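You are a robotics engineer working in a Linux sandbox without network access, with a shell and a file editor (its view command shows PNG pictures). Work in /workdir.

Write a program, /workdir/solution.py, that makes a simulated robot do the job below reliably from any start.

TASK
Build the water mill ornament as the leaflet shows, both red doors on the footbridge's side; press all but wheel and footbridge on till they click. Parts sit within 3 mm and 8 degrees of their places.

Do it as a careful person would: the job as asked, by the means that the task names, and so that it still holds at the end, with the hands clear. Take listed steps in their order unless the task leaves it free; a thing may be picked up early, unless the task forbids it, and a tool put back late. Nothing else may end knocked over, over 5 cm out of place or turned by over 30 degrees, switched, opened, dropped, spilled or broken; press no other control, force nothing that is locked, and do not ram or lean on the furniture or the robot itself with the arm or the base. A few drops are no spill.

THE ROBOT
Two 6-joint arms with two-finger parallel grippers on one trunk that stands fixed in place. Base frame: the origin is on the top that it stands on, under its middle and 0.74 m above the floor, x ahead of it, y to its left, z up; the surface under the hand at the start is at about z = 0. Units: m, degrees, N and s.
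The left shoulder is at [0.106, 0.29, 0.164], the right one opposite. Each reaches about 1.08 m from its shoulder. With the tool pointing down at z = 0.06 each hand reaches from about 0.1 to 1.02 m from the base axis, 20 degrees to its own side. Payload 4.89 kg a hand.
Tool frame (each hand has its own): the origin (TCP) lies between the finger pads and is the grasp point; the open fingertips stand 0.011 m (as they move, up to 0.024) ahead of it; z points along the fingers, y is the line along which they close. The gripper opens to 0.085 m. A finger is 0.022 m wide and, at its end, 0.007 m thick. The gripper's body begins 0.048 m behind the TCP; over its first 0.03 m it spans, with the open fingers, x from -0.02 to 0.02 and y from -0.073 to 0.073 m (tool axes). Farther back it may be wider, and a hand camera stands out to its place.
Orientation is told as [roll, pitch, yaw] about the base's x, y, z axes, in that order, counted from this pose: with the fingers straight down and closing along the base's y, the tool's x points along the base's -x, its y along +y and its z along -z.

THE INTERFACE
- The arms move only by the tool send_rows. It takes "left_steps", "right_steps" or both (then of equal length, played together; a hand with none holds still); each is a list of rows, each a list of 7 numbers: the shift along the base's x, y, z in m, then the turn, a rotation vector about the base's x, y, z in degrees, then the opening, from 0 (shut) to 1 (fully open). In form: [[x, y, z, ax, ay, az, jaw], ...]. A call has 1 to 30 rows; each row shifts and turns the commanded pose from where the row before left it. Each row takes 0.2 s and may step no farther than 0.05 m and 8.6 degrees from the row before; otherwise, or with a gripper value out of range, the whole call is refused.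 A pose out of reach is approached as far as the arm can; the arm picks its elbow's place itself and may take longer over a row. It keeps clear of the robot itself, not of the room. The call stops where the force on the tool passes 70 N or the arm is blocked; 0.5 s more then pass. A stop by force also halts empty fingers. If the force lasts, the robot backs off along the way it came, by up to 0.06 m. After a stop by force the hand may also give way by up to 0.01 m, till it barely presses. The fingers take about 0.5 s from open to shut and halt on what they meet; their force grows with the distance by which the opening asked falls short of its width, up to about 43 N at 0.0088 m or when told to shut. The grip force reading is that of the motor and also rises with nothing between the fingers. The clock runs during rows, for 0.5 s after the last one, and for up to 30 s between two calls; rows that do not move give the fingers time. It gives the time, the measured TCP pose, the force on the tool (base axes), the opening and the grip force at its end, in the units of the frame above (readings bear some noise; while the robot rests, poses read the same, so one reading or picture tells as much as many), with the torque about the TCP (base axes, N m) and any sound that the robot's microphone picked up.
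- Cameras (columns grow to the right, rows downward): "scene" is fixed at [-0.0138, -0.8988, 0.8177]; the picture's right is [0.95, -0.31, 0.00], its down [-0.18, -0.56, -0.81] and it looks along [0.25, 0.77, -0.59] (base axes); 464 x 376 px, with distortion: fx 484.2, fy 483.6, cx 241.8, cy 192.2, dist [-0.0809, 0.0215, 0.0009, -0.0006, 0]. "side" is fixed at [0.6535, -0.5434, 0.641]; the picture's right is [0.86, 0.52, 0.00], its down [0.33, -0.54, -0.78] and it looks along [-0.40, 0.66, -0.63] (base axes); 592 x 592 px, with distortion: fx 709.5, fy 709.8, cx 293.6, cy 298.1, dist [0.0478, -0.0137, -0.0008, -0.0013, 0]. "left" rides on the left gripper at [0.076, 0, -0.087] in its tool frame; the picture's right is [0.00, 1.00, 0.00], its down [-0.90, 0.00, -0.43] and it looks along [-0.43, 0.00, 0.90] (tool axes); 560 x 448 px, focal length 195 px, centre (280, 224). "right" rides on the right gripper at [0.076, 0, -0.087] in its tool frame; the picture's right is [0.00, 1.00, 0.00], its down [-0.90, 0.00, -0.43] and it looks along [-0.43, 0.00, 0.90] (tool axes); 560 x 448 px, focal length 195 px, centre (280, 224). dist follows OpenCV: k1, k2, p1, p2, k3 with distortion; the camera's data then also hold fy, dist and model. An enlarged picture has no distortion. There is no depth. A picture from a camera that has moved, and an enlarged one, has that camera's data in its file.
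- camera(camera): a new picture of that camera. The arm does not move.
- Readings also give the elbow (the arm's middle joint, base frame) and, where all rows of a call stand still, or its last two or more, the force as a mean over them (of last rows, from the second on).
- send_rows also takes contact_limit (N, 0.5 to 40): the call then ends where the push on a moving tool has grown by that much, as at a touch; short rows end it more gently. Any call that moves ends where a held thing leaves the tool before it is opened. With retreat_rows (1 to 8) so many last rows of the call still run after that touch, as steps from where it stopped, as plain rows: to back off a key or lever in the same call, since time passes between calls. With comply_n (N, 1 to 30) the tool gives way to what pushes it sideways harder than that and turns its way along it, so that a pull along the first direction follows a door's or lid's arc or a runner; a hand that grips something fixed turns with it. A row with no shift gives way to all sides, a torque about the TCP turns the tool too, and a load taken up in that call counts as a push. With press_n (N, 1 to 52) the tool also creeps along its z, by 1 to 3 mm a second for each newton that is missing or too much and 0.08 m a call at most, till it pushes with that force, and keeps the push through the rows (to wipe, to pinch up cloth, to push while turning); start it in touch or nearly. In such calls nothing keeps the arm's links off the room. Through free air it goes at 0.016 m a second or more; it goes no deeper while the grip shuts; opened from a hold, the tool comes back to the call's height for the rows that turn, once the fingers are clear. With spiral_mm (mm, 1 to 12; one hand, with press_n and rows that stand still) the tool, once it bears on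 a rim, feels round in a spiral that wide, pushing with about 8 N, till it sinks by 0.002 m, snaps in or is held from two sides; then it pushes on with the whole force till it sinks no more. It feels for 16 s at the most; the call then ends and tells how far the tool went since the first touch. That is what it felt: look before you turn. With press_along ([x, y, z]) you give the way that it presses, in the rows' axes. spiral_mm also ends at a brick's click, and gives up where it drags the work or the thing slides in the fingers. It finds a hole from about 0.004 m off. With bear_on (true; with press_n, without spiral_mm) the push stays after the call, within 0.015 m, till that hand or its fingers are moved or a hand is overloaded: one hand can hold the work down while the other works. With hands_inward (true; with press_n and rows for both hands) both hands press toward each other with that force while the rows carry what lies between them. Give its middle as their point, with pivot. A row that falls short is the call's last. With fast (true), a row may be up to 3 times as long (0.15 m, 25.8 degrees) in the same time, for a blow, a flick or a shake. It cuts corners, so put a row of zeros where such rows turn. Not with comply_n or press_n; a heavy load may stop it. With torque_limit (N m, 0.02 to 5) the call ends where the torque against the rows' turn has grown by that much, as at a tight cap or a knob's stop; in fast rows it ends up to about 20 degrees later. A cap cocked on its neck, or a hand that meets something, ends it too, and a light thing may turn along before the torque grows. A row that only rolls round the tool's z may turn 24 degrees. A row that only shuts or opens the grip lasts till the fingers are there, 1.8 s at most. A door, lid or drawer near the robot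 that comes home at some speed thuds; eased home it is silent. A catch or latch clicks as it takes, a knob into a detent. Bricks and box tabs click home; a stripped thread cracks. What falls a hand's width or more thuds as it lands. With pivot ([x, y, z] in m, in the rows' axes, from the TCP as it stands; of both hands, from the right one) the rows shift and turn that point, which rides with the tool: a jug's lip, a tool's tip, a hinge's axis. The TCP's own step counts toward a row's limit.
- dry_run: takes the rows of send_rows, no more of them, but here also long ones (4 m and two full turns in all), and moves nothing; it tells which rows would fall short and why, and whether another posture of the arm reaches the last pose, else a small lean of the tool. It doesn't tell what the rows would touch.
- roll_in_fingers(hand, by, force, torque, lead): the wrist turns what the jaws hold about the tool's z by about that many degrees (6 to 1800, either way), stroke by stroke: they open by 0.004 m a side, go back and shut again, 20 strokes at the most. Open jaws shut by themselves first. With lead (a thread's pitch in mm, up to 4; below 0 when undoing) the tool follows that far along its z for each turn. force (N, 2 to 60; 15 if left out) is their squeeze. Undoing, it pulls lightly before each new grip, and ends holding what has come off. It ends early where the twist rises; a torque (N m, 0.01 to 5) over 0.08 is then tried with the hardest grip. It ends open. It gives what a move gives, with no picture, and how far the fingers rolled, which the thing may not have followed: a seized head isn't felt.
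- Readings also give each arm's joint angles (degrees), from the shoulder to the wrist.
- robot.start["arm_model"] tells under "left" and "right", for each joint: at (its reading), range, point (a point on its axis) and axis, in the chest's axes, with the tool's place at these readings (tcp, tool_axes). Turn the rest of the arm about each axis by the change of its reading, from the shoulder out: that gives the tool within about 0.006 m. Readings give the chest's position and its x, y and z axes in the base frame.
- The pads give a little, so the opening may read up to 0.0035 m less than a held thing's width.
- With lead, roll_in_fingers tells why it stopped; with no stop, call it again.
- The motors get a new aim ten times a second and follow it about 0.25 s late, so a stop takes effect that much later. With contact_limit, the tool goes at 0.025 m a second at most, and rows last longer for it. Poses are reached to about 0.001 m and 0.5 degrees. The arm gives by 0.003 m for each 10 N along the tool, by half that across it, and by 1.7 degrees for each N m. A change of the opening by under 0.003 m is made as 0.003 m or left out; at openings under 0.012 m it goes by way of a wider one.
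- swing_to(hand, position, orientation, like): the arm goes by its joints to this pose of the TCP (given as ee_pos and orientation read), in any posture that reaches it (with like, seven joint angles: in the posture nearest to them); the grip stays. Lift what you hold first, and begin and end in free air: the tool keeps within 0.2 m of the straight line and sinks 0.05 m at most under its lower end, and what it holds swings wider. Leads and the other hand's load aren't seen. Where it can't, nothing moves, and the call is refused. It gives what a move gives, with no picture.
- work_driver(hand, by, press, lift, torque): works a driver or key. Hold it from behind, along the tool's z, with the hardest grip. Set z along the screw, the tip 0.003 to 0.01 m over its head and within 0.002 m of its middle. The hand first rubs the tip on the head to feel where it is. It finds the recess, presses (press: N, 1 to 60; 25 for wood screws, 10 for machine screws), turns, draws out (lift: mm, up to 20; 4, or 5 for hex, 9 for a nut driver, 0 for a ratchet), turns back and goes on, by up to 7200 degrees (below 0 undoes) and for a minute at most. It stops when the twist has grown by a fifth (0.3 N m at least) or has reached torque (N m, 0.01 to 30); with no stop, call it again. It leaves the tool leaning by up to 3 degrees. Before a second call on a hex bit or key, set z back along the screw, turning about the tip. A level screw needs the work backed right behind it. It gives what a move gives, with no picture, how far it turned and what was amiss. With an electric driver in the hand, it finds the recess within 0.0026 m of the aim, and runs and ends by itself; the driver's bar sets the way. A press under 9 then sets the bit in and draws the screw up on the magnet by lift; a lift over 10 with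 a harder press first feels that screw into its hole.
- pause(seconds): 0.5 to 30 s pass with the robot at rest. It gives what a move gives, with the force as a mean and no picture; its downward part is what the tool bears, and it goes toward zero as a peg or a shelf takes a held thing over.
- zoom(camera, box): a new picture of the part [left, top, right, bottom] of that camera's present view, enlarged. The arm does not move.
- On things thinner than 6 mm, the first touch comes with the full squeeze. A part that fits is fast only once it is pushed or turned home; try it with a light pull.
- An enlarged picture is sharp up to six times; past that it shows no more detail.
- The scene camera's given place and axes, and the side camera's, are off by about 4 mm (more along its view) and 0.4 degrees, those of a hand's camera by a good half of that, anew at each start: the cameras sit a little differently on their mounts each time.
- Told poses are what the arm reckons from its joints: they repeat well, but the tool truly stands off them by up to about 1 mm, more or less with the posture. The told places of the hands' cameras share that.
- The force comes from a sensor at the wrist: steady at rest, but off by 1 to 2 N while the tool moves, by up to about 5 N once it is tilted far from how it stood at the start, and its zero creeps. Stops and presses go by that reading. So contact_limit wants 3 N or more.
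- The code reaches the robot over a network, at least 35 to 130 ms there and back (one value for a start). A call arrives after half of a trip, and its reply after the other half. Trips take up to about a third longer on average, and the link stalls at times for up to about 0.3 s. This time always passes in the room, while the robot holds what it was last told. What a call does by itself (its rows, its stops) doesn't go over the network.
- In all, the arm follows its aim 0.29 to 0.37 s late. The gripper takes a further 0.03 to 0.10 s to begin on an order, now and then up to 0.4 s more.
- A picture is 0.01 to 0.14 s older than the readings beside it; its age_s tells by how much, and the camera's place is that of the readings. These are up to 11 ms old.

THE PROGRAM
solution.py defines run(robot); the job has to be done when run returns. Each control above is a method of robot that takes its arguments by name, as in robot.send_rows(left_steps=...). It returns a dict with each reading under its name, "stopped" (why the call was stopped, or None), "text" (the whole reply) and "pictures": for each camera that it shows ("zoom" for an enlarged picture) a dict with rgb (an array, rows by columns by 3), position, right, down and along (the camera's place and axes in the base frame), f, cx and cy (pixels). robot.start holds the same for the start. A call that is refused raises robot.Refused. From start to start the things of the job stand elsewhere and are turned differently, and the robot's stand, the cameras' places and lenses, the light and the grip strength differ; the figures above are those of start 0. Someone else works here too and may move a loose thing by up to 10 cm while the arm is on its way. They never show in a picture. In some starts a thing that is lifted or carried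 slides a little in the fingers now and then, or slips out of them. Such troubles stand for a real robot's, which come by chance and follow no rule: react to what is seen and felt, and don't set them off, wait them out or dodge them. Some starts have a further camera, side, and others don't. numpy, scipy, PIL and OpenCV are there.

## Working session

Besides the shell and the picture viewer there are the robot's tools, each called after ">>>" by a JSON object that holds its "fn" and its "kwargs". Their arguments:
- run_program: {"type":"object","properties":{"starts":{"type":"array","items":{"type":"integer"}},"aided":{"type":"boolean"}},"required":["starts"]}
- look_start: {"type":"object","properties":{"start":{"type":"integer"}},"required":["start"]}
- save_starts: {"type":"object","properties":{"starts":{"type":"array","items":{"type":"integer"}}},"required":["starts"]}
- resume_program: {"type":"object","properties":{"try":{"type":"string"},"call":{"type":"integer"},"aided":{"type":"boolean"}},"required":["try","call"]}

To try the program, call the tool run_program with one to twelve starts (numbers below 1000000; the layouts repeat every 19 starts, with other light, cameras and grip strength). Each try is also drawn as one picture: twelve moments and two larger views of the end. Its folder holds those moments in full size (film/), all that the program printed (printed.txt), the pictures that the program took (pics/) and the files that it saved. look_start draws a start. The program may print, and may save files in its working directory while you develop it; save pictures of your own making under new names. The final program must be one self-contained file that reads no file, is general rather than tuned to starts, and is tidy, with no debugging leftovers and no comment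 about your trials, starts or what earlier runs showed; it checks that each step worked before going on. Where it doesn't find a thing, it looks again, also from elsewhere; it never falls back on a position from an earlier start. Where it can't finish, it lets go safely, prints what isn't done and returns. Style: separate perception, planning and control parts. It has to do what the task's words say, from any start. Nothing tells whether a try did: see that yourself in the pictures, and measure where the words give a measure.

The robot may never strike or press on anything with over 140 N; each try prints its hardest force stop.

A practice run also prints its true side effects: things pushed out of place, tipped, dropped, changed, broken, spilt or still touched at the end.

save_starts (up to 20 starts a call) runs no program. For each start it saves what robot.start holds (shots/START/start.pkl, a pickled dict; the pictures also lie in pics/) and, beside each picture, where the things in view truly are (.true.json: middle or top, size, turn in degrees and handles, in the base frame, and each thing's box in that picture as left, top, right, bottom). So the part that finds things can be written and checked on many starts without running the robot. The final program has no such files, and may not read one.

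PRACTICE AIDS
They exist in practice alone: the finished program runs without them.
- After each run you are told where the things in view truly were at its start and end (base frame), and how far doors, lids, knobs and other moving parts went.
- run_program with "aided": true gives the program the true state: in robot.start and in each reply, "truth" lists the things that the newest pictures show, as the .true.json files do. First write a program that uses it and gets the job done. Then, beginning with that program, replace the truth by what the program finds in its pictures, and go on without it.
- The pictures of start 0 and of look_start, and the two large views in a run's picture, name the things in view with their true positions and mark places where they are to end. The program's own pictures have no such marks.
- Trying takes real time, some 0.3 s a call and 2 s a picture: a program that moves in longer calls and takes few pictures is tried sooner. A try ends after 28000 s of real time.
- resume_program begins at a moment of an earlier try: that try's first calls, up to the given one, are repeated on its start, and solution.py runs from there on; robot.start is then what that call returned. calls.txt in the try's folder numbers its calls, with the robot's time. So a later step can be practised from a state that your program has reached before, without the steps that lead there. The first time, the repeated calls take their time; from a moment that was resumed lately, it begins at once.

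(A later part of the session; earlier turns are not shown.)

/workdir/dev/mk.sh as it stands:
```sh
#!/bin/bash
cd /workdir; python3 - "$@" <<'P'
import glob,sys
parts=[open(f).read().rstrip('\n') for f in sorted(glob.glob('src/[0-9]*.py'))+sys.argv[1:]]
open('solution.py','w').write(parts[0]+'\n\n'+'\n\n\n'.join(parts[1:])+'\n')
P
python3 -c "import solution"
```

```bash
cd /workdir; cat src/70_control.py src/75_eyes.py
```

```text
# ---------------------------------------------------------------------------
# Control: the arms
# ---------------------------------------------------------------------------

FULL_OPENING = 85.3
STILL = np.zeros(6)

# The part in the hand; `held` is its pose in the tool's frame.
Load = collections.namedtuple("Load", "part grip held")


class Rig:
    """The robot, its latest readings, and how many clicks it has heard."""

    def __init__(self, robot):
        self.robot, self.readings, self.clicks = robot, dict(robot.start), 0

    def call(self, control, **arguments):
        try:
            reply = getattr(self.robot, control)(**arguments)
        except self.robot.Refused as refusal:
            raise Setback(f"{control} was refused: {refusal}") from refusal
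        self.readings.update(reply)
        self.clicks += any(line.startswith("heard") and "snap" in line for line in reply["text"].splitlines())
        return reply


class Arm:
    """One arm with its gripper and its camera."""

    def __init__(self, rig, hand):
        self.rig, self.hand, self.jaw = rig, hand, 1.0
        self.lens = rig.robot.start["pictures"][hand]
        self.mount = Pose(self.pose.inverse()(self.lens["position"]), CAMERA_AXES)
        self.tint, self.calibrated = None, False

    @property
    def pose(self):
        turned = Rotation.from_euler("xyz", self.rig.readings[f"{self.hand}_orientation"], degrees=True)
        return Pose(self.rig.readings[f"{self.hand}_ee_pos"], turned.as_matrix() @ DOWN)

    @property
    def opening_mm(self):
        return round(self.rig.readings[f"{self.hand}_opening"] / MM)

    def play(self, steps, **options):
        """Plays steps (shift and turn). Returns why they were cut short, if they were."""
        rows = [[float(x) for x in (*step, self.jaw)] for step in steps]
        for start in range(0, len(rows), 30):
            stopped = self.rig.call("send_rows", **{f"{self.hand}_steps": rows[start:start + 30]}, **options)["stopped"]
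            if stopped:
                return stopped
        return None

    def follow(self, goals, step, turn_step, **options):
        path = path_through(self.hand, [self.pose, *goals], step, turn_step)
        if path is None:
            raise Setback("a pose is out of reach")
        steps = [np.r_[b.p - a.p, Rotation.from_matrix(b.R @ a.R.T).as_rotvec(degrees=True)] for a, b in zip(path, path[1:])]
        return self.play(steps + [STILL], **options)

    def move(self, *goals, step=0.04):
        """Goes through free air."""
        stopped = self.follow(goals, step, 7.5)
        distance, angle = self.pose.gap(goals[-1])
        if stopped or distance > 5 * MM or angle > 3:
            raise Setback(f"the {self.hand} hand did not get there: {stopped or 'it fell short'}")

    def feel_to(self, goal, step=0.004, limit=4.0):
        """Goes slowly until it is there or has been stopped twice in one place. Returns whether it was stopped."""
        for _ in range(8):
            before = self.pose
            stopped = self.follow([goal], step, 2.0, contact_limit=limit)
            if self.pose.gap(before)[0] < 0.8 * MM or (not stopped and self.pose.gap(goal)[0] < 1.5 * MM):
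                break
            step = min(step, 0.002)
        return bool(stopped)

    def trim(self, goal):
        """Takes out what the arm stands off a pose sideways."""
        for _ in range(3):
            if np.linalg.norm((goal.p - self.pose.p)[:2]) > 0.3 * MM:
                self.move(goal)

    def set_opening(self, opening_mm):
        self.jaw = min(opening_mm / FULL_OPENING, 1.0)
        self.play([STILL] * 3)

    def press(self, forces, enough, **options):
        """Bears straight down on what the hand touches, with one force after another until it is enough."""
        bear = functools.partial(self.play, [STILL] * 4, press_along=[0, 0, -1])
        if not enough():
            for force in forces:
                bear(press_n=force, **(options or {"comply_n": 3}))
                if enough():
                    break
            bear(press_n=2, comply_n=2)

    def whole_picture(self):
        return self.rig.call("camera", camera=self.hand)["pictures"][self.hand]

    def picture_of(self, points, margin, tiles=1):
        """A picture enlarged to just take in the points, put together from tiles by tiles pieces."""
        size, local = np.array(self.lens["rgb"].shape[1::-1], float), (self.pose @ self.mount).inverse()(points)
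        scale = self.lens["f"] / np.maximum(local[:, 2:], 0.02)
        low = np.clip(((local[:, :2] - margin) * scale).min(0) + size / 2, 0, size)
        high = np.clip(((local[:, :2] + margin) * scale).max(0) + size / 2, 0, size)
        span = size * np.clip(((high - low) / size).max(), 1 / 6, 1)
        corner = np.clip((low + high - span) / 2, 0, size - span)
        boxes = [[(np.tile(corner, 2) + np.tile(span / tiles, 2) * (i, j, i + 1, j + 1)).tolist() for i in range(tiles)]
                 for j in range(tiles)]
        pieces = [[self.rig.call("zoom", camera=self.hand, box=box)["pictures"]["zoom"] for box in row] for row in boxes]
        return {**pieces[0][0], "rgb": np.vstack([np.hstack([piece["rgb"] for piece in row]) for row in pieces])}


class Mover:
    """Takes the working hand from place to place, with its load, while the other waits."""

    def __init__(self, robot, planner):
        self.rig, self.planner, self.load = Rig(robot), planner, None
        self.arms = {hand: Arm(self.rig, hand) for hand in HANDS}

    @property
    def arm(self):
        return self.arms[self.planner.hand]

    def park(self, hand):
        """Takes a hand back from the window sill by feel, and then up."""
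        arm = self.arms[hand]
        if arm.pose.p[2] < PARKED[hand].p[2] - 0.01:
            for _ in range(3):
                if not arm.feel_to(Pose((PARKED[hand].p[0], *arm.pose.p[1:]), arm.pose.R), limit=8):
                    break
                arm.feel_to(arm.pose.shifted((0.003, 0, 0.015)), limit=8)
        arm.move(Pose((*arm.pose.p[:2], max(arm.pose.p[2], LOOKOUT)), arm.pose.R), PARKED[hand])

    def change_hands(self, hand):
        self.travel(PARKED[self.planner.hand])
        self.planner.hand = hand

    def travel(self, goal):
        """Goes up, across, and by feel down to the goal."""
        try:
            path = self.planner.crossing(self.arm.pose, goal, self.arm.opening_mm, self.load)
            self.arm.move(path[0], *path, step=0.02 if self.load else 0.04)
        except Setback:
            self.note_mishap(goal)
            raise
        if path[-1].p[2] > goal.p[2] + MM:
            self.reach(goal)

    def reach(self, goal):
        """Goes by feel to a pose that should be free."""
        self.arm.feel_to(goal, limit=8)
        if self.arm.pose.gap(goal)[0] > 3 * MM:
            self.note_mishap(goal)
            raise Setback("something is in the way")

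    def note_mishap(self, tool):
        self.planner.mishaps.append((self.planner.hand, tool))
# ---------------------------------------------------------------------------
# Control: looking
# ---------------------------------------------------------------------------


class Eyes:
    """Brings the working hand's camera where it can see, and keeps the scene up to date."""

    def __init__(self, mover):
        self.mover, self.planner, self.scene = mover, mover.planner, mover.planner.scene
        self.lookouts = itertools.cycle([(0.34, 0.0), (0.3, 0.1), (0.3, -0.1), (0.42, 0.0)])
        self.failures = collections.Counter()

    def view_of(self, picture):
        arm, load = self.mover.arm, self.mover.load
        screens = [(gripper_shape(arm.opening_mm), arm.pose)] + ([(load.part.shape, arm.pose @ load.held)] if load else [])
        return View(picture, arm.pose, arm.mount, arm.tint, screens)

    def look_at(self, part, pose, margin=0.015):
        picture = self.mover.arm.picture_of(pose(part.shape.corners), margin)
        return self.view_of(picture).among(self.scene.parts(part))

    def first_look(self):
        """Finds what stays put: the board, the leaflet and the clutter beside them."""
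        for hand in HANDS[::-1]:
            self.mover.park(hand)
        self.mover.arm.move(Pose((*next(self.lookouts), LOOKOUT), DOWN))
        view = self.take_tint()
        board = find_board(view)
        leaflet = find_leaflet(view, board)
        if leaflet is None:
            raise Setback("the leaflet is not in sight")
        self.scene.board, self.scene.leaflet, self.scene.clutter = board, leaflet, find_clutter(view, board)

    def take_tint(self):
        view = self.view_of(self.mover.arm.whole_picture())
        view.tint = self.mover.arm.tint = find_tint(view)
        return view

    def overview(self, aside=0.0):
        centre = self.scene.board.p + aside * EY
        self.mover.travel(Pose(centre + (0.01, 0, LOOKOUT), DOWN))
        if self.mover.arm.tint is None:
            self.take_tint()
        area = centre + list(itertools.product((-0.26, 0.2), (-0.34, 0.34), [0]))
        return self.view_of(self.mover.arm.picture_of(area, 0.0, tiles=2))

    def survey(self):
        """Checks on every part, and looks for the missing ones from further places."""
        load, views = self.mover.load, []
        sought = [part for part in [BASE, WHEEL_REST] + STEPS if not (load and part is load.part)]
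        for aside in (0.0, 0.17, -0.17):
            views.append(self.overview(aside))
            revise(self.scene, views[-1], sought[:1])
            if BASE in self.scene.poses and not self.mover.arm.calibrated and not load:
                self.calibrate()
                views[-1].camera = views[-1].tool @ self.mover.arm.mount
            if not aside:
                refit_fixtures(self.scene, views[-1])
            revise(self.scene, views[-1], sought[1:])
            if self.scene.knows_all_but(load and load.part):
                return
        doubted = [part for part in sought if part not in self.scene.poses and self.scene.misses.pop(part, None)]
        for view in views:
            revise(self.scene, view, doubted)

    def calibrate(self):
        """Finds the camera's true place on the hand from views of the base all round."""
        arm, pose, views = self.mover.arm, self.scene.poses[BASE], []
        for tool in self.planner.round_views(arm.mount, pose.p):
            self.mover.travel(tool)
            views.append(self.view_of(arm.picture_of(pose(BASE.shape.corners), 0.01)))
        if len(views) < 3:
            raise Setback("no room to look at the base from all round")
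        arm.mount, pose, arm.calibrated = mount_from_base(self.scene, views, arm.mount)
        self.scene.place(BASE, pose, exact=True)

    def use(self, hand):
        """Makes that hand the working one."""
        if hand != self.planner.hand:
            self.mover.change_hands(hand)
            if not self.mover.arm.calibrated:
                self.survey()

    def inspect(self, part):
        """Finds exactly how a part lies, from two close views or as many as it takes."""
        known, views = self.scene.poses[part], []
        axis = known.R[:, 0] if abs(known.R[2, 0]) < 0.7 else known.R[:, 2]
        for bearing in np.add((40, 220, 130, 310), heading(axis) + 65 * self.failures[part]):
            tool = self.planner.viewpoint(self.mover.arm.mount, self.mover.arm.pose, part, bearing)
            if tool:
                self.mover.travel(tool)
                views.append(self.look_at(part, known, 0.015 if known.R[2, 2] > 0.99 or part.axle is EZ else 0.025))
            if tool and len(views) > 1:
                pose, sure = identify(part, views, self.scene)
                if pose is None:
                    break
                if sure:
                    self.scene.misses[part].clear()
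                    return self.scene.place(part, pose, exact=True)
        self.failures[part] += 1
        self.scene.misses[part].append(known(part.shape.middle))
        self.scene.forget(part)
        raise Setback(f"the {part.name} is not as it seemed")

    def pinpoint(self, part, pose):
        """The part's pose as the hand sees it from where it is now."""
        found = pinpoint(part, pose, self.look_at(part, pose))
        if found is None:
            self.scene.forget(part)
            raise Setback(f"the {part.name} is no longer where it was")
        return found

    def check_surroundings(self):
        """Makes sure that nothing in sight has left its place, perhaps for one in the hand's way."""
        view = self.view_of(self.mover.arm.whole_picture())
        for part, pose in self.scene.poses.items():
            if part not in self.scene.built and has_gone(part, pose, view):
                self.scene.forget(part)
                raise Setback(f"the {part.name} has been moved")

    def check_load(self):
        """Makes sure that the part is still in the hand, and notes how it sits there."""
        arm, load = self.mover.arm, self.mover.load
        view = self.look_at(load.part, arm.pose @ load.held)
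        view.screens = view.screens[:1]
        self.mover.load = load._replace(held=place_in_hand(*load, view))
```

```bash
cd /workdir; cat src/80_hands.py src/85_job.py
```

```text
# ---------------------------------------------------------------------------
# Control: handling
# ---------------------------------------------------------------------------

ENTERED = 2.8 * MM
PRESS_TO_ENTER, PRESS_IN_HAND, PRESS_FROM_ABOVE = (5, 6, 6, 7), (10, 16, 22), (15, 25, 35, 45, 52)


class Hands:
    """Takes parts up, sets them down, puts them on their pegs and presses them home."""

    def __init__(self, eyes):
        self.eyes, self.mover, self.planner, self.scene = eyes, eyes.mover, eyes.planner, eyes.scene

    @property
    def arm(self):
        return self.mover.arm

    def carry_out(self, move):
        if isinstance(move, Drag):
            return self.drag(move.part, move.tool, move.shift)
        self.grasp(move.part, move.grip)
        if move.part is BASE:
            self.slide_base(move.goal)
        elif move.goal.gap(self.scene.seat(move.part))[0] < MM:
            self.insert(self.scene.poses[BASE].inverse() @ move.goal)
        else:
            self.set_down(move.goal)

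    def grasp(self, part, grip):
        self.arm.set_opening(grip.width + 2 * grip.gap)
        self.mover.travel((grip.start @ grip.tool).backed(STANDOFF))
        self.eyes.check_surroundings()
        pose = self.eyes.pinpoint(part, grip.start)
        tool = pose @ grip.tool
        self.arm.move(tool.backed(STANDOFF))
        if self.arm.feel_to(tool.backed(0.012)) or self.arm.feel_to(tool, step=0.002):
            self.arm.move(self.arm.pose.backed(0.7 * MM))
        if self.arm.pose.gap(tool)[0] < 3.5 * MM:
            self.arm.set_opening(0)
            self.mover.load = Load(part, grip, as_gripped(grip, self.arm.pose.inverse() @ pose))
        self.scene.forget(part)
        if not self.holds():
            self.mover.note_mishap(tool)
            self.let_go(grip)
            raise Setback(f"the {part.name} was not caught")

    def holds(self):
        load = self.mover.load
        return load is not None and -5 <= self.arm.opening_mm - load.grip.width <= 2

    def let_go(self, grip):
        self.mover.load = None
        self.arm.set_opening(grip.width + 2 * grip.gap)
        self.withdraw()

    def withdraw(self):
        self.mover.reach(self.arm.pose.backed(STANDOFF))

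    def hover(self, goal):
        """Brings the load over a pose and checks how it sits in the hand."""
        self.arm.move(self.arm.pose.shifted(0.02 * EZ), step=0.005)
        self.mover.travel((goal @ self.mover.load.held.inverse()).shifted(HOVER * EZ))
        if not self.holds():
            raise Setback(f"the {self.mover.load.part.name} slipped from the fingers")
        self.eyes.check_surroundings()
        self.eyes.check_load()

    def lower(self, goal, above):
        """Lowers the load by feel, from that far right above a pose. Returns the tool's pose for it."""
        part, grip, held = self.mover.load
        tool = goal @ held.inverse()
        if not self.planner.has_room(part, grip, tool):
            raise Setback(f"the {part.name} sits badly in the fingers")
        self.arm.move(tool.shifted(HOVER * EZ))
        if not self.arm.feel_to(tool.shifted(above * EZ)):
            self.arm.trim(tool.shifted(above * EZ))
            self.arm.feel_to(tool.shifted(-3 * MM * EZ), step=0.001, limit=3.5)
        return tool

    def set_down(self, goal):
        part, grip, _ = self.mover.load
        self.hover(goal)
        tool = self.lower(goal, 4 * MM)
        if self.arm.pose.p[2] > tool.p[2] + 7 * MM:
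            self.mover.note_mishap(tool)
            raise Setback(f"something lies where the {part.name} was to go")
        self.scene.place(part, goal)
        self.let_go(grip)

    def insert(self, seat):
        """Puts the load on its seat (given in the base's frame) and presses as hard as the grip allows."""
        part, grip, _ = self.mover.load
        clicks = self.mover.rig.clicks
        clicked = lambda: part.push and self.mover.rig.clicks > clicks
        for searching in (False, True, True):
            self.hover(self.scene.poses[BASE] @ seat)
            base = self.eyes.pinpoint(BASE, self.scene.lying_flat(self.scene.poses[BASE]))
            self.scene.place(BASE, base)
            tool = self.lower(base @ seat, (part.lead + 2.5) * MM)
            height = lambda: self.arm.pose.p[2] - tool.p[2]
            entered = lambda: height() < ENTERED or clicked()
            if height() < (part.lead + 4) * MM:
                self.arm.press(PRESS_TO_ENTER, entered)
                if searching:
                    self.arm.press([8], entered, spiral_mm=2.5)
                if part.push:
                    self.arm.press(PRESS_IN_HAND, lambda: clicked() or height() < -2 * MM)
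            if entered():
                break
        else:
            self.mover.note_mishap(tool)
            raise Setback(f"the {part.name} does not go onto its seat")
        if clicked():
            self.scene.clicked.add(part)
        self.scene.place(part, self.scene.poses[BASE] @ seat)
        self.let_go(grip)

    def touch(self, part, tool, opening_mm):
        """Feels down with the fingertips to about that pose on a part. Returns whether they have met it."""
        pose = self.scene.poses[part]
        self.arm.set_opening(opening_mm)
        self.mover.travel(tool.backed(STANDOFF))
        tool = tool.shifted(self.eyes.pinpoint(part, pose).p - pose.p)
        self.arm.move(tool.backed(STANDOFF))
        self.mover.reach(tool.backed(6 * MM))
        return self.arm.feel_to(tool.shifted(-4 * MM * EZ), step=0.001)

    def drag(self, part, tool, shift):
        if self.touch(part, tool, 0):
            self.arm.move(self.arm.pose.shifted(-1.2 * MM * EZ))
        self.scene.forget(part)
        self.arm.feel_to(self.arm.pose.shifted(shift), step=0.003, limit=8)
        self.withdraw()
        self.eyes.survey()

    def press_home(self, part):
        """Presses a seated part with the fingertips until it clicks."""
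        self.eyes.use(self.planner.pressing_pose(part)[0])
        tool, clicks = self.planner.pressing_pose(part)[1], self.mover.rig.clicks
        if self.touch(part, tool, part.push.opening):
            met = self.arm.pose
            self.arm.press(PRESS_FROM_ABOVE, lambda: self.mover.rig.clicks > clicks or self.arm.pose.gap(met)[0] > 7 * MM)
        if self.mover.rig.clicks > clicks:
            self.scene.clicked.add(part)
        self.withdraw()
        if part not in self.scene.clicked:
            self.mover.note_mishap(tool)
            raise Setback(f"the {part.name} did not click")

    def slide_base(self, goal):
        """Takes the base, barely lifted, to the goal or as far as it goes freely."""
        _, grip, held = self.mover.load
        way = [pose @ held.inverse() for pose in level_way(self.arm.pose @ held, goal)]
        try:
            self.arm.move(way[0].shifted(4 * MM * EZ), step=0.001)
            for tool in way[1:]:
                if self.arm.feel_to(tool.shifted(4 * MM * EZ), limit=12):
                    break
        finally:
            self.arm.feel_to(self.arm.pose.shifted(-6 * MM * EZ), step=0.001, limit=12)
            self.let_go(grip)

    def empty(self):
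        """Frees the hand after a setback."""
        if self.holds() and not self.scene.knows_all_but(self.mover.load.part):
            self.eyes.survey()
        if self.holds():
            self.eyes.check_load()
            self.set_down(self.planner.way_down(self.mover.load))
        self.mover.load = None

    def give_up(self):
        """Lowers whatever is still held until it rests, and lets go of it."""
        if self.holds():
            self.arm.feel_to(Pose((*self.arm.pose.p[:2], 0.0), self.arm.pose.R))
            self.let_go(self.mover.load.grip)
# ---------------------------------------------------------------------------
# The job
# ---------------------------------------------------------------------------

MOVES_PER_STEP, SETBACKS_PER_STEP = 8, 10


class Builder:
    """Works through the leaflet's steps in their order."""

    def __init__(self, robot):
        self.scene = Scene()
        self.planner = Planner(self.scene)
        self.mover = Mover(robot, self.planner)
        self.eyes = Eyes(self.mover)
        self.hands = Hands(self.eyes)

    @property
    def left_to_do(self):
        return [part for part in STEPS if part not in self.scene.built]

    def build(self):
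        setbacks = collections.Counter()
        while max(setbacks.values(), default=0) < SETBACKS_PER_STEP:
            try:
                if self.take_step():
                    return
            except Setback as setback:
                print(f"Setback: {setback}.")
                setbacks[len(self.scene.built)] += 1
                self.scene.exact.clear()

    def take_step(self):
        """Looks round and does the next thing. Returns whether the ornament is finished."""
        if self.scene.board is None:
            self.eyes.first_look()
        self.hands.empty()
        self.eyes.survey()
        if BASE not in self.scene.exact:
            self.eyes.inspect(BASE)
        if not self.left_to_do:
            return self.check_loose_parts()
        if self.planner.base_is_borne(self.scene.poses[BASE], 5 * MM):
            self.scene.place(BASE, self.scene.lying_flat(self.scene.poses[BASE]), exact=True)
            self.build_in(self.left_to_do[0])
        else:
            self.make_move(self.planner.base_move)
        return False

    def make_move(self, plan):
        """Plans until the part to be moved is known exactly and the right hand is at work, then moves it."""
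        for _ in range(MOVES_PER_STEP):
            move = plan()
            if move.part not in self.scene.exact:
                self.eyes.inspect(move.part)
            elif move.hand != self.planner.hand:
                self.eyes.use(move.hand)
            else:
                return self.hands.carry_out(move)
        raise Setback("the plan does not settle")

    def build_in(self, part):
        for _ in range(MOVES_PER_STEP):
            if part not in self.scene.clicked:
                if not self.is_seated(part):
                    self.make_move(lambda: self.planner.next_move(part))
                    continue
                if part.push:
                    self.hands.press_home(part)
            self.scene.built.append(part)
            print(f"The {part.name} is on.")
            return
        raise Setback(f"the {part.name} is still not in its place")

    def is_seated(self, part):
        """Looks at the part, and at the base too if the part seems just off its seat."""
        self.eyes.inspect(part)
        if not self.scene.is_seated(part) and self.scene.misfit(part)[0] < 0.01:
            self.eyes.inspect(BASE)
        return self.scene.is_seated(part)

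    def check_loose_parts(self):
        """The parts that do not click could have been jogged since they were put on."""
        for part in [part for part in STEPS if not part.push]:
            self.scene.built.remove(part)
            self.build_in(part)
        return True

    def finish(self):
        try:
            self.hands.give_up()
            if self.scene.board is not None:
                self.mover.travel(PARKED[self.planner.hand])
        except Setback as setback:
            print(f"Could not clear the hand: {setback}.")
        names = ", ".join(part.name for part in self.left_to_do)
        print(f"Not done: {names}." if names else "The water mill is built.")


def run(robot):
    builder = Builder(robot)
    try:
        builder.build()
    finally:
        builder.finish()
```

```bash
cd /workdir; bash dev/mk.sh dev/log.py; rm -f log.txt; cp -r src old/src_026; ls runs | tail -8
```

```text
023_start18
023_start2
024_start22
025_start1
025_start12
025_start18
025_start56
025_start6
```

>>> {"fn": "run_program", "kwargs": {"starts": [107,100,105,109,110,102], "aided": true}}

```text
start 107: the program ran to its end; ended at 1525 s after 726 calls; force stops 0; side effects: none; picture: runs/026_start107/film.png
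truly, at the start (base frame, m): ornament rock base middle [0.212, 0.03, 0.038], turned -93.0 degrees; mill wheel middle [0.181, -0.168, 0.047], turned -93.0 degrees; footbridge middle [0.375, -0.001, 0.019], turned -64.0 degrees; air stone middle [0.3, 0.013, 0.016], turned 90.0 degrees; stone mill storey middle [0.116, 0.239, 0.029], turned 21.0 degrees; timbered mill storey middle [0.307, 0.241, 0.029], turned -9.0 degrees; mill roof middle [0.365, 0.142, 0.03], turned 6.0 degrees; chimney pot middle [0.249, 0.198, 0.016], turned -133.0 degrees; green plastic plant middle [0.376, -0.071, 0.015], turned -128.0 degrees; red plastic plant middle [0.332, -0.18, 0.015], turned -7.0 degrees; water mill leaflet middle [0.535, 0.05, 0.133], turned -90.0 degrees; orange towel middle [0.339, 0.519, 0.022], its own corners [[0.429, 0.53, 0.003], [0.346, 0.619, 0.003], [0.255, 0.63, 0.022], [0.258, 0.391, 0.005]], 30% lying open; blue project board middle [0.262, 0.028, 0.005], turned -93.0 degrees; wooden wheel rest middle [0.181, -0.168, 0.031], turned -93.0 degrees
truly, at the end (base frame, m): ornament rock base middle [0.213, 0.03, 0.038], turned -93.0 degrees; mill wheel middle [0.23, -0.003, 0.061], turned -93.0 degrees; footbridge middle [0.17, -0.003, 0.037], turned -93.0 degrees; air stone middle [0.232, -0.045, 0.038], turned -69.0 degrees; stone mill storey middle [0.234, 0.059, 0.05], turned -94.0 degrees; timbered mill storey middle [0.234, 0.059, 0.087], turned -95.0 degrees; mill roof middle [0.234, 0.06, 0.124], turned -94.0 degrees; chimney pot middle [0.235, 0.075, 0.149], turned -113.0 degrees; green plastic plant middle [0.222, 0.13, 0.066], turned -94.0 degrees; red plastic plant middle [0.192, -0.072, 0.066], turned 85.0 degrees
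The air stone is on.
The wheel is on.
The stone storey is on.
The timbered storey is on.
The roof is on.
The chimney pot is on.
The footbridge is on.
The green plant is on.
The red plant is on.
The wheel is on.
The footbridge is on.
The water mill is built.

start 100: the program ran to its end; ended at 524 s after 240 calls; force stops 0; side effects: none; picture: runs/026_start100/film.png
truly, at the start (base frame, m): ornament rock base middle [0.276, -0.041, 0.038], turned 0.0 degrees; mill wheel middle [0.3, -0.25, 0.047], turned -90.0 degrees; footbridge middle [0.373, -0.197, 0.019], turned 79.0 degrees; air stone middle [0.501, -0.001, 0.016], turned -138.0 degrees; stone mill storey middle [0.49, 0.179, 0.032], turned -74.0 degrees; timbered mill storey middle [0.346, 0.094, 0.029], turned 8.0 degrees; mill roof middle [0.467, 0.07, 0.03], turned -117.0 degrees; chimney pot middle [0.506, -0.059, 0.016], turned -97.0 degrees; green plastic plant middle [0.461, -0.021, 0.015], turned 110.0 degrees; red plastic plant middle [0.459, -0.25, 0.015], turned -106.0 degrees; water mill leaflet middle [0.65, -0.054, 0.133], turned -90.0 degrees; orange towel middle [0.439, 0.419, 0.022], its own corners [[0.529, 0.431, 0.003], [0.446, 0.52, 0.003], [0.354, 0.53, 0.022], [0.358, 0.291, 0.005]], 30% lying open; blue project board middle [0.37, -0.05, 0.005], turned -90.0 degrees; wooden wheel rest middle [0.3, -0.25, 0.031], turned -90.0 degrees
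truly, at the end (base frame, m): ornament rock base middle [0.271, -0.04, 0.038], turned -46.0 degrees; mill wheel middle [0.3, -0.25, 0.047], turned -90.0 degrees; footbridge middle [0.373, -0.197, 0.019], turned 79.0 degrees; air stone middle [0.501, -0.001, 0.016], turned -138.0 degrees; stone mill storey middle [0.49, 0.179, 0.032], turned -74.0 degrees; timbered mill storey middle [0.346, 0.094, 0.029], turned 8.0 degrees; mill roof middle [0.467, 0.07, 0.03], turned -117.0 degrees; chimney pot middle [0.506, -0.059, 0.016], turned -97.0 degrees; green plastic plant middle [0.461, -0.021, 0.015], turned 110.0 degrees; red plastic plant middle [0.459, -0.25, 0.015], turned -106.0 degrees
Setback: a pose is out of reach.
Setback: a pose is out of reach.
Setback: a pose is out of reach.
Setback: a pose is out of reach.
Setback: a pose is out of reach.
Setback: a pose is out of reach.
Setback: a pose is out of reach.
Setback: a pose is out of reach.
Setback: a pose is out of reach.
Setback: a pose is out of reach.
Not done: air stone, wheel, stone storey, timbered storey, roof, chimney pot, footbridge, green plant, red plant.

start 105: the program ran to its end; ended at 932 s after 381 calls; force stops 0; side effects: none; picture: runs/026_start105/film.png
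truly, at the start (base frame, m): ornament rock base middle [0.164, -0.011, 0.037], turned 82.0 degrees; mill wheel middle [0.25, -0.2, 0.047], turned -90.0 degrees; footbridge middle [0.319, -0.062, 0.019], turned 163.0 degrees; air stone middle [0.429, -0.088, 0.016], turned 102.0 degrees; stone mill storey middle [0.349, 0.28, 0.032], turned 156.0 degrees; timbered mill storey middle [0.284, 0.208, 0.029], turned 92.0 degrees; mill roof middle [0.434, 0.109, 0.03], turned -63.0 degrees; chimney pot middle [0.423, 0.038, 0.016], turned 127.0 degrees; green plastic plant middle [0.462, -0.151, 0.014], turned 32.0 degrees; red plastic plant middle [0.449, -0.031, 0.015], turned 16.0 degrees; water mill leaflet middle [0.59, -0.016, 0.133], turned -89.0 degrees; blue project board middle [0.32, 0.0, 0.005], turned -90.0 degrees; wooden wheel rest middle [0.25, -0.2, 0.031], turned -90.0 degrees; orange towel middle [0.389, 0.469, 0.022], its own corners [[0.479, 0.48, 0.003], [0.396, 0.569, 0.003], [0.305, 0.58, 0.022], [0.308, 0.341, 0.005]], 30% lying open
truly, at the end (base frame, m): ornament rock base middle [0.228, -0.012, 0.038], turned 82.0 degrees; mill wheel middle [0.213, 0.022, 0.061], turned -98.0 degrees; footbridge middle [0.361, -0.02, 0.019], turned 150.0 degrees; air stone middle [0.215, 0.064, 0.038], turned 68.0 degrees; stone mill storey middle [0.349, 0.28, 0.032], turned 156.0 degrees; timbered mill storey middle [0.284, 0.208, 0.029], turned 92.0 degrees; mill roof middle [0.434, 0.109, 0.03], turned -63.0 degrees; chimney pot middle [0.423, 0.038, 0.016], turned 127.0 degrees; green plastic plant middle [0.462, -0.151, 0.014], turned 32.0 degrees; red plastic plant middle [0.449, -0.031, 0.015], turned 16.0 degrees
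The air stone is on.
The wheel is on.
Setback: the stone storey is not as it seemed.
Setback: the stone storey is not as it seemed.
Setback: the stone storey is not as it seemed.
Setback: the stone storey is not as it seemed.
Setback: the stone storey is not as it seemed.
Setback: the stone storey is not in sight.
Setback: the stone storey is not as it seemed.
Setback: the stone storey is not as it seemed.
Setback: the stone storey is not as it seemed.
Setback: the stone storey is not as it seemed.
Not done: stone storey, timbered storey, roof, chimney pot, footbridge, green plant, red plant.

start 109: the program ran to its end; ended at 1221 s after 602 calls; force stops 0; side effects: none; picture: runs/026_start109/film.png
truly, at the start (base frame, m): ornament rock base middle [0.206, -0.039, 0.038], turned -88.0 degrees; mill wheel middle [0.191, -0.238, 0.047], turned -88.0 degrees; footbridge middle [0.268, -0.238, 0.019], turned -169.0 degrees; air stone middle [0.363, -0.053, 0.016], turned 146.0 degrees; stone mill storey middle [0.342, 0.189, 0.032], turned -92.0 degrees; timbered mill storey middle [0.324, -0.005, 0.029], turned 10.0 degrees; mill roof middle [0.332, 0.081, 0.03], turned -88.0 degrees; chimney pot middle [0.433, -0.101, 0.007], turned 9.0 degrees; green plastic plant middle [0.312, -0.097, 0.015], turned -72.0 degrees; red plastic plant middle [0.39, -0.221, 0.015], turned -154.0 degrees; water mill leaflet middle [0.548, -0.022, 0.133], turned -90.0 degrees; orange towel middle [0.339, 0.419, 0.022], its own corners [[0.429, 0.43, 0.003], [0.346, 0.519, 0.003], [0.255, 0.53, 0.022], [0.258, 0.291, 0.005]], 30% lying open; wooden wheel rest middle [0.191, -0.238, 0.031], turned -88.0 degrees; blue project board middle [0.255, -0.036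, 0.005], turned -88.0 degrees
truly, at the end (base frame, m): ornament rock base middle [0.206, -0.038, 0.038], turned -88.0 degrees; mill wheel middle [0.226, -0.068, 0.061], turned -88.0 degrees; footbridge middle [0.167, -0.073, 0.037], turned -88.0 degrees; air stone middle [0.231, -0.111, 0.038], turned -114.0 degrees; stone mill storey middle [0.224, -0.007, 0.05], turned -88.0 degrees; timbered mill storey middle [0.224, -0.007, 0.087], turned -88.0 degrees; mill roof middle [0.224, -0.007, 0.122], turned -88.0 degrees; chimney pot middle [0.224, 0.009, 0.147], turned 77.0 degrees; green plastic plant middle [0.206, 0.062, 0.066], turned -89.0 degrees; red plastic plant middle [0.194, -0.142, 0.066], turned -90.0 degrees
The air stone is on.
The wheel is on.
The stone storey is on.
The timbered storey is on.
The roof is on.
The chimney pot is on.
The footbridge is on.
The green plant is on.
The red plant is on.
The wheel is on.
The footbridge is on.
The water mill is built.

start 110: the program ran to its end; ended at 1439 s after 709 calls; force stops 0; side effects: none; picture: runs/026_start110/film.png
truly, at the start (base frame, m): ornament rock base middle [0.276, 0.027, 0.038], turned 178.0 degrees; mill wheel middle [0.294, -0.134, 0.047], turned -92.0 degrees; footbridge middle [0.475, -0.158, 0.019], turned 4.0 degrees; air stone middle [0.364, -0.14, 0.016], turned -107.0 degrees; stone mill storey middle [0.295, 0.245, 0.032], turned 9.0 degrees; timbered mill storey middle [0.431, 0.258, 0.029], turned 116.0 degrees; mill roof middle [0.397, 0.167, 0.03], turned -147.0 degrees; chimney pot middle [0.534, 0.218, 0.007], turned -1.0 degrees; green plastic plant middle [0.5, -0.064, 0.012], turned -122.0 degrees; red plastic plant middle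 [0.484, 0.033, 0.015], turned -17.0 degrees; water mill leaflet middle [0.639, 0.039, 0.133], turned -90.0 degrees; orange towel middle [0.439, 0.519, 0.022], its own corners [[0.529, 0.53, 0.003], [0.446, 0.619, 0.003], [0.355, 0.63, 0.022], [0.358, 0.391, 0.005]], 30% lying open; wooden wheel rest middle [0.294, -0.134, 0.031], turned -92.0 degrees; blue project board middle [0.37, 0.064, 0.005], turned -92.0 degrees
truly, at the end (base frame, m): ornament rock base middle [0.317, 0.026, 0.038], turned 138.0 degrees; mill wheel middle [0.28, 0.031, 0.061], turned -43.0 degrees; footbridge middle [0.318, 0.078, 0.037], turned -42.0 degrees; air stone middle [0.247, 0.057, 0.038], turned -61.0 degrees; stone mill storey middle [0.327, -0.009, 0.05], turned 138.0 degrees; timbered mill storey middle [0.327, -0.009, 0.087], turned 138.0 degrees; mill roof middle [0.327, -0.009, 0.122], turned 138.0 degrees; chimney pot middle [0.339, -0.02, 0.147], turned -1.0 degrees; green plastic plant middle [0.39, -0.044, 0.066], turned -44.0 degrees; red plastic plant middle [0.25, 0.105, 0.066], turned -44.0 degrees
The air stone is on.
The wheel is on.
The stone storey is on.
Setback: the timbered storey has been moved.
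The timbered storey is on.
Setback: the left hand did not get there: stopped in row 8 (left hand): the held thing left the tool; the commanded pose is now the measured one.
The roof is on.
The chimney pot is on.
The footbridge is on.
The green plant is on.
The red plant is on.
The wheel is on.
The footbridge is on.
The water mill is built.

start 102: the program ran to its end; ended at 1400 s after 692 calls; force stops 0; side effects: none; picture: runs/026_start102/film.png
truly, at the start (base frame, m): ornament rock base middle [0.277, -0.082, 0.038], turned -173.0 degrees; mill wheel middle [0.3, -0.25, 0.047], turned -90.0 degrees; footbridge middle [0.426, -0.256, 0.019], turned -19.0 degrees; air stone middle [0.331, 0.103, 0.016], turned 100.0 degrees; stone mill storey middle [0.325, 0.206, 0.032], turned 49.0 degrees; timbered mill storey middle [0.486, -0.132, 0.029], turned 159.0 degrees; mill roof middle [0.477, 0.162, 0.03], turned 21.0 degrees; chimney pot middle [0.46, 0.053, 0.016], turned 113.0 degrees; green plastic plant middle [0.487, 0.005, 0.015], turned 49.0 degrees; red plastic plant middle [0.489, -0.218, 0.015], turned -89.0 degrees; water mill leaflet middle [0.646, -0.091, 0.133], turned -91.0 degrees; orange towel middle [0.439, 0.419, 0.022], its own corners [[0.529, 0.43, 0.003], [0.446, 0.519, 0.003], [0.355, 0.53, 0.022], [0.358, 0.291, 0.005]], 30% lying open; wooden wheel rest middle [0.3, -0.25, 0.031], turned -90.0 degrees; blue project board middle [0.37, -0.05, 0.005], turned -90.0 degrees
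truly, at the end (base frame, m): ornament rock base middle [0.308, -0.064, 0.038], turned 127.0 degrees; mill wheel middle [0.274, -0.05, 0.061], turned -53.0 degrees; footbridge middle [0.32, -0.012, 0.037], turned -54.0 degrees; air stone middle [0.246, -0.019, 0.038], turned -62.0 degrees; stone mill storey middle [0.311, -0.1, 0.05], turned 126.0 degrees; timbered mill storey middle [0.311, -0.1, 0.087], turned 126.0 degrees; mill roof middle [0.311, -0.1, 0.122], turned 127.0 degrees; chimney pot middle [0.321, -0.113, 0.147], turned -115.0 degrees; green plastic plant middle [0.366, -0.147, 0.066], turned -49.0 degrees; red plastic plant middle [0.259, 0.027, 0.066], turned -54.0 degrees
The air stone is on.
The wheel is on.
The stone storey is on.
The timbered storey is on.
The roof is on.
The chimney pot is on.
Setback: the right hand did not get there: stopped in row 5 (right hand): the held thing left the tool; the commanded pose is now the measured one.
Setback: the footbridge was not caught.
The footbridge is on.
Setback: the green plant is no longer where it was.
The green plant is on.
The red plant is on.
The wheel is on.
The footbridge is on.
The water mill is built.
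```

```bash
cd /workdir; cat runs/026_start100/log.txt | grep -v "feel False\|revise  \|trim" | cut -c1-200 | head -60
```

```text
14/28 #1 revise base:[278.6 -38.6 8.9|-0.3 -1.1 0.7] T-err[ 0.8  5.1 -0.2] tilt0 yaw0.0 0.5s
23/49 #2 mount_from_base d[3.5 0.1 0.1|0.3 -0.3 0.1] [276.2 -40.1 9.0|0.0 0.0 0.5] True 1.1s
23/49 #3 revise wheel rest:[302.1 -248.8 6.7|-2.7 2.2 -179.8] T-err[ 1.3  0.1 -2.4] tilt0 yaw-90.0 air stone:[493.1 6.8 17.2|97.8 -56.5 38.8] T-err[-0.1  0.   0.4] tilt90 yaw-138.0 wheel:[300.2 -251.3
23/49    plan 5.2s
23/49 MOVE base right cost 1.3 lean 0/0 w18 gap5.0 tip [30.   3.  24.5] to [266.2 -40.1 9.0|0.0 0.0 -79.5]
27/66 #4 pinpoint base d[0.0 0.2 0.0|-0.0 0.0 0.0] sh0.35 ag0.55 T-err[-1.   3.6  0. ] tilt0 yaw0.0 0.3s
32/76    shut 0.018 40.7 F [-3.  -1.5  1.5]
37/86 SETBACK a pose is out of reach @ follow < feel_to < g < slide_base < carry_out
45/100 #5 revise base:[272.0 -40.8 9.3|-0.0 -2.2 -39.3] T-err[1.7 2.7 0.2] tilt0 yaw-40.0 0.4s
49/108 #7 identify base n2 [271.2 -39.8 9.0|0.1 0.0 -39.5] sure=True d[-0.8 1.0 -0.3|1.5 1.7 -0.2] sh0.38 ag0.58 T-err[ 1.8  2.9 -0. ] tilt0 yaw-40.0 1.6s
49/108    plan 4.4s
49/108 MOVE base right cost 1.2 lean 0/0 w18 gap5.0 tip [30.   3.  24.5] to [271.2 -39.8 9.0|0.0 0.0 -79.5]
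53/122 #8 pinpoint base d[-0.2 -0.1 0.0|-0.0 0.0 -0.0] sh0.34 ag0.62 T-err[ 1.6  2.8 -0. ] tilt0 yaw-40.0 0.2s
57/131    shut 0.018 40.7 F [-1.1  0.7  0.2]
58/133 SETBACK a pose is out of reach @ follow < feel_to < g < slide_base < carry_out
60/136    feel True off [0.4 0.1 4.9] F [-0.1 -1.6  0.2] 0.001
67/147 #9 revise base:[272.2 -40.2 9.6|-0.1 -2.2 -39.3] T-err[2.  3.3 0.6] tilt0 yaw-39.0 0.7s
71/157 #11 identify base n2 [270.7 -39.8 9.0|-0.0 -0.0 -39.4] sure=True d[-1.5 0.3 -0.7|1.4 1.7 -0.1] sh0.38 ag0.68 T-err[ 1.4  3.  -0. ] tilt0 yaw-39.0 1.8s
71/157    plan 4.2s
71/157 MOVE base right cost 1.2 lean 0/0 w18 gap5.0 tip [30.   3.  24.5] to [270.7 -39.8 9.0|0.0 0.0 -79.4]
75/167 #12 pinpoint base d[0.7 -0.0 0.0|-0.0 0.0 -0.0] sh0.34 ag0.62 T-err[ 2.1  3.  -0. ] tilt0 yaw-39.0 0.2s
79/176    shut 0.018 41.1 F [ 0.2 -0.2  0.8]
80/178 SETBACK a pose is out of reach @ follow < feel_to < g < slide_base < carry_out
82/182    feel True off [0.6 0.  4.3] F [-0.3 -0.9  0.8] 0.001
89/193 #13 revise base:[273.3 -40.6 9.5|-0.0 -2.3 -39.2] T-err[2.  2.9 0.4] tilt0 yaw-39.0 0.4s
93/201 #15 identify base n2 [271.5 -39.8 9.0|-0.1 -0.0 -39.3] sure=True d[-1.7 0.9 -0.5|1.5 1.8 -0.1] sh0.36 ag0.68 T-err[1.2 3.  0. ] tilt0 yaw-39.0 1.7s
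93/201    plan 4.3s
93/201 MOVE base right cost 1.2 lean 0/0 w18 gap5.0 tip [30.   3.  24.5] to [271.5 -39.8 9.0|0.0 0.0 -79.3]
97/211 #16 pinpoint base d[-0.0 0.3 -0.0|0.0 0.0 0.1] sh0.34 ag0.64 T-err[1.2 3.4 0. ] tilt0 yaw-39.0 0.3s
101/220    shut 0.018 41.5 F [-0.8  0.3  0.4]
102/222 SETBACK a pose is out of reach @ follow < feel_to < g < slide_base < carry_out
104/226    feel True off [-0.3  0.4  4.4] F [-1.5 -0.5  0.4] 0.001
111/237 #17 revise base:[272.2 -39.9 10.0|-0.1 -2.4 -39.2] T-err[1.9 3.7 0.9] tilt0 yaw-39.0 0.4s
115/245 #19 identify base n2 [270.7 -39.8 9.0|-0.0 -0.0 -39.2] sure=True d[-1.5 0.0 -1.0|1.6 1.8 -0.0] sh0.39 ag0.68 T-err[1.3 2.9 0. ] tilt0 yaw-39.0 2.4s
115/245    plan 6.3s
115/245 MOVE base right cost 1.2 lean 0/0 w18 gap5.0 tip [30.   3.  24.5] to [270.7 -39.8 9.0|0.0 0.0 -79.2]
119/258 #20 pinpoint base d[0.6 0.4 -0.0|-0.0 0.0 -0.1] sh0.33 ag0.61 T-err[2.  3.3 0. ] tilt0 yaw-39.0 0.2s
123/268    shut 0.018 41.0 F [-1.2  0.6  0.3]
124/269 SETBACK a pose is out of reach @ follow < feel_to < g < slide_base < carry_out
133/284 #21 revise base:[272.6 -40.6 9.8|0.0 -2.4 -39.1] T-err[2.3 3.  0.7] tilt0 yaw-39.0 0.6s
137/293 #23 identify base n2 [271.4 -39.7 9.0|0.0 0.1 -39.3] sure=True d[-1.2 0.8 -0.8|1.6 1.9 -0.2] sh0.36 ag0.57 T-err[ 2.1  3.  -0. ] tilt0 yaw-39.0 1.7s
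137/293    plan 5.0s
137/293 MOVE base right cost 1.2 lean 0/0 w18 gap5.0 tip [30.   3.  24.5] to [271.4 -39.7 9.0|0.0 0.0 -79.3]
141/308 #24 pinpoint base d[-0.2 -0.2 0.0|-0.0 0.0 -0.0] sh0.33 ag0.61 T-err[ 1.9  2.8 -0. ] tilt0 yaw-39.0 0.3s
145/317    shut 0.018 40.6 F [ 1.7 -2.4  1.3]
146/318 SETBACK a pose is out of reach @ follow < feel_to < g < slide_base < carry_out
148/322    feel True off [0.5 0.  4.7] F [-2.  -0.6  0.6] 0.001
155/333 #25 revise base:[272.6 -41.0 9.7|-0.1 -2.3 -39.0] T-err[2.3 2.5 0.6] tilt0 yaw-39.0 0.4s
159/341 #27 identify base n2 [271.7 -40.1 9.0|0.1 0.1 -39.2] sure=True d[-0.9 0.9 -0.7|1.6 1.8 -0.2] sh0.39 ag0.57 T-err[2.3 2.7 0. ] tilt0 yaw-39.0 1.6s
159/341    plan 4.2s
159/341 MOVE base right cost 1.2 lean 0/0 w18 gap5.0 tip [30.   3.  24.5] to [271.7 -40.1 9.0|0.0 0.0 -79.2]
163/355 #28 pinpoint base d[-0.4 -0.1 0.0|-0.0 0.0 -0.1] sh0.33 ag0.61 T-err[1.9 2.6 0. ] tilt0 yaw-39.0 0.2s
167/364    shut 0.018 40.6 F [ 1.3 -2.4  0.1]
168/366 SETBACK a pose is out of reach @ follow < feel_to < g < slide_base < carry_out
170/370    feel True off [ 0.3 -0.1  4.2] F [-1.  -0.7  0.4] 0.001
177/381 #29 revise base:[272.8 -40.0 9.8|-0.0 -2.3 -38.9] T-err[2.6 3.5 0.8] tilt0 yaw-39.0 0.4s
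181/390 #31 identify base n2 [271.3 -39.9 9.0|-0.0 -0.0 -39.1] sure=True d[-1.5 0.1 -0.8|1.4 1.8 -0.2] sh0.38 ag0.68 T-err[ 1.9  2.9 -0. ] tilt0 yaw-39.0 2.3s
181/390    plan 5.1s
181/390 MOVE base right cost 1.2 lean 0/0 w18 gap5.0 tip [30.   3.  24.5] to [271.3 -39.9 9.0|0.0 0.0 -79.1]
185/401 #32 pinpoint base d[0.9 0.1 0.0|-0.0 -0.0 0.0] sh0.34 ag0.62 T-err[ 2.8  3.  -0. ] tilt0 yaw-39.0 0.3s
```

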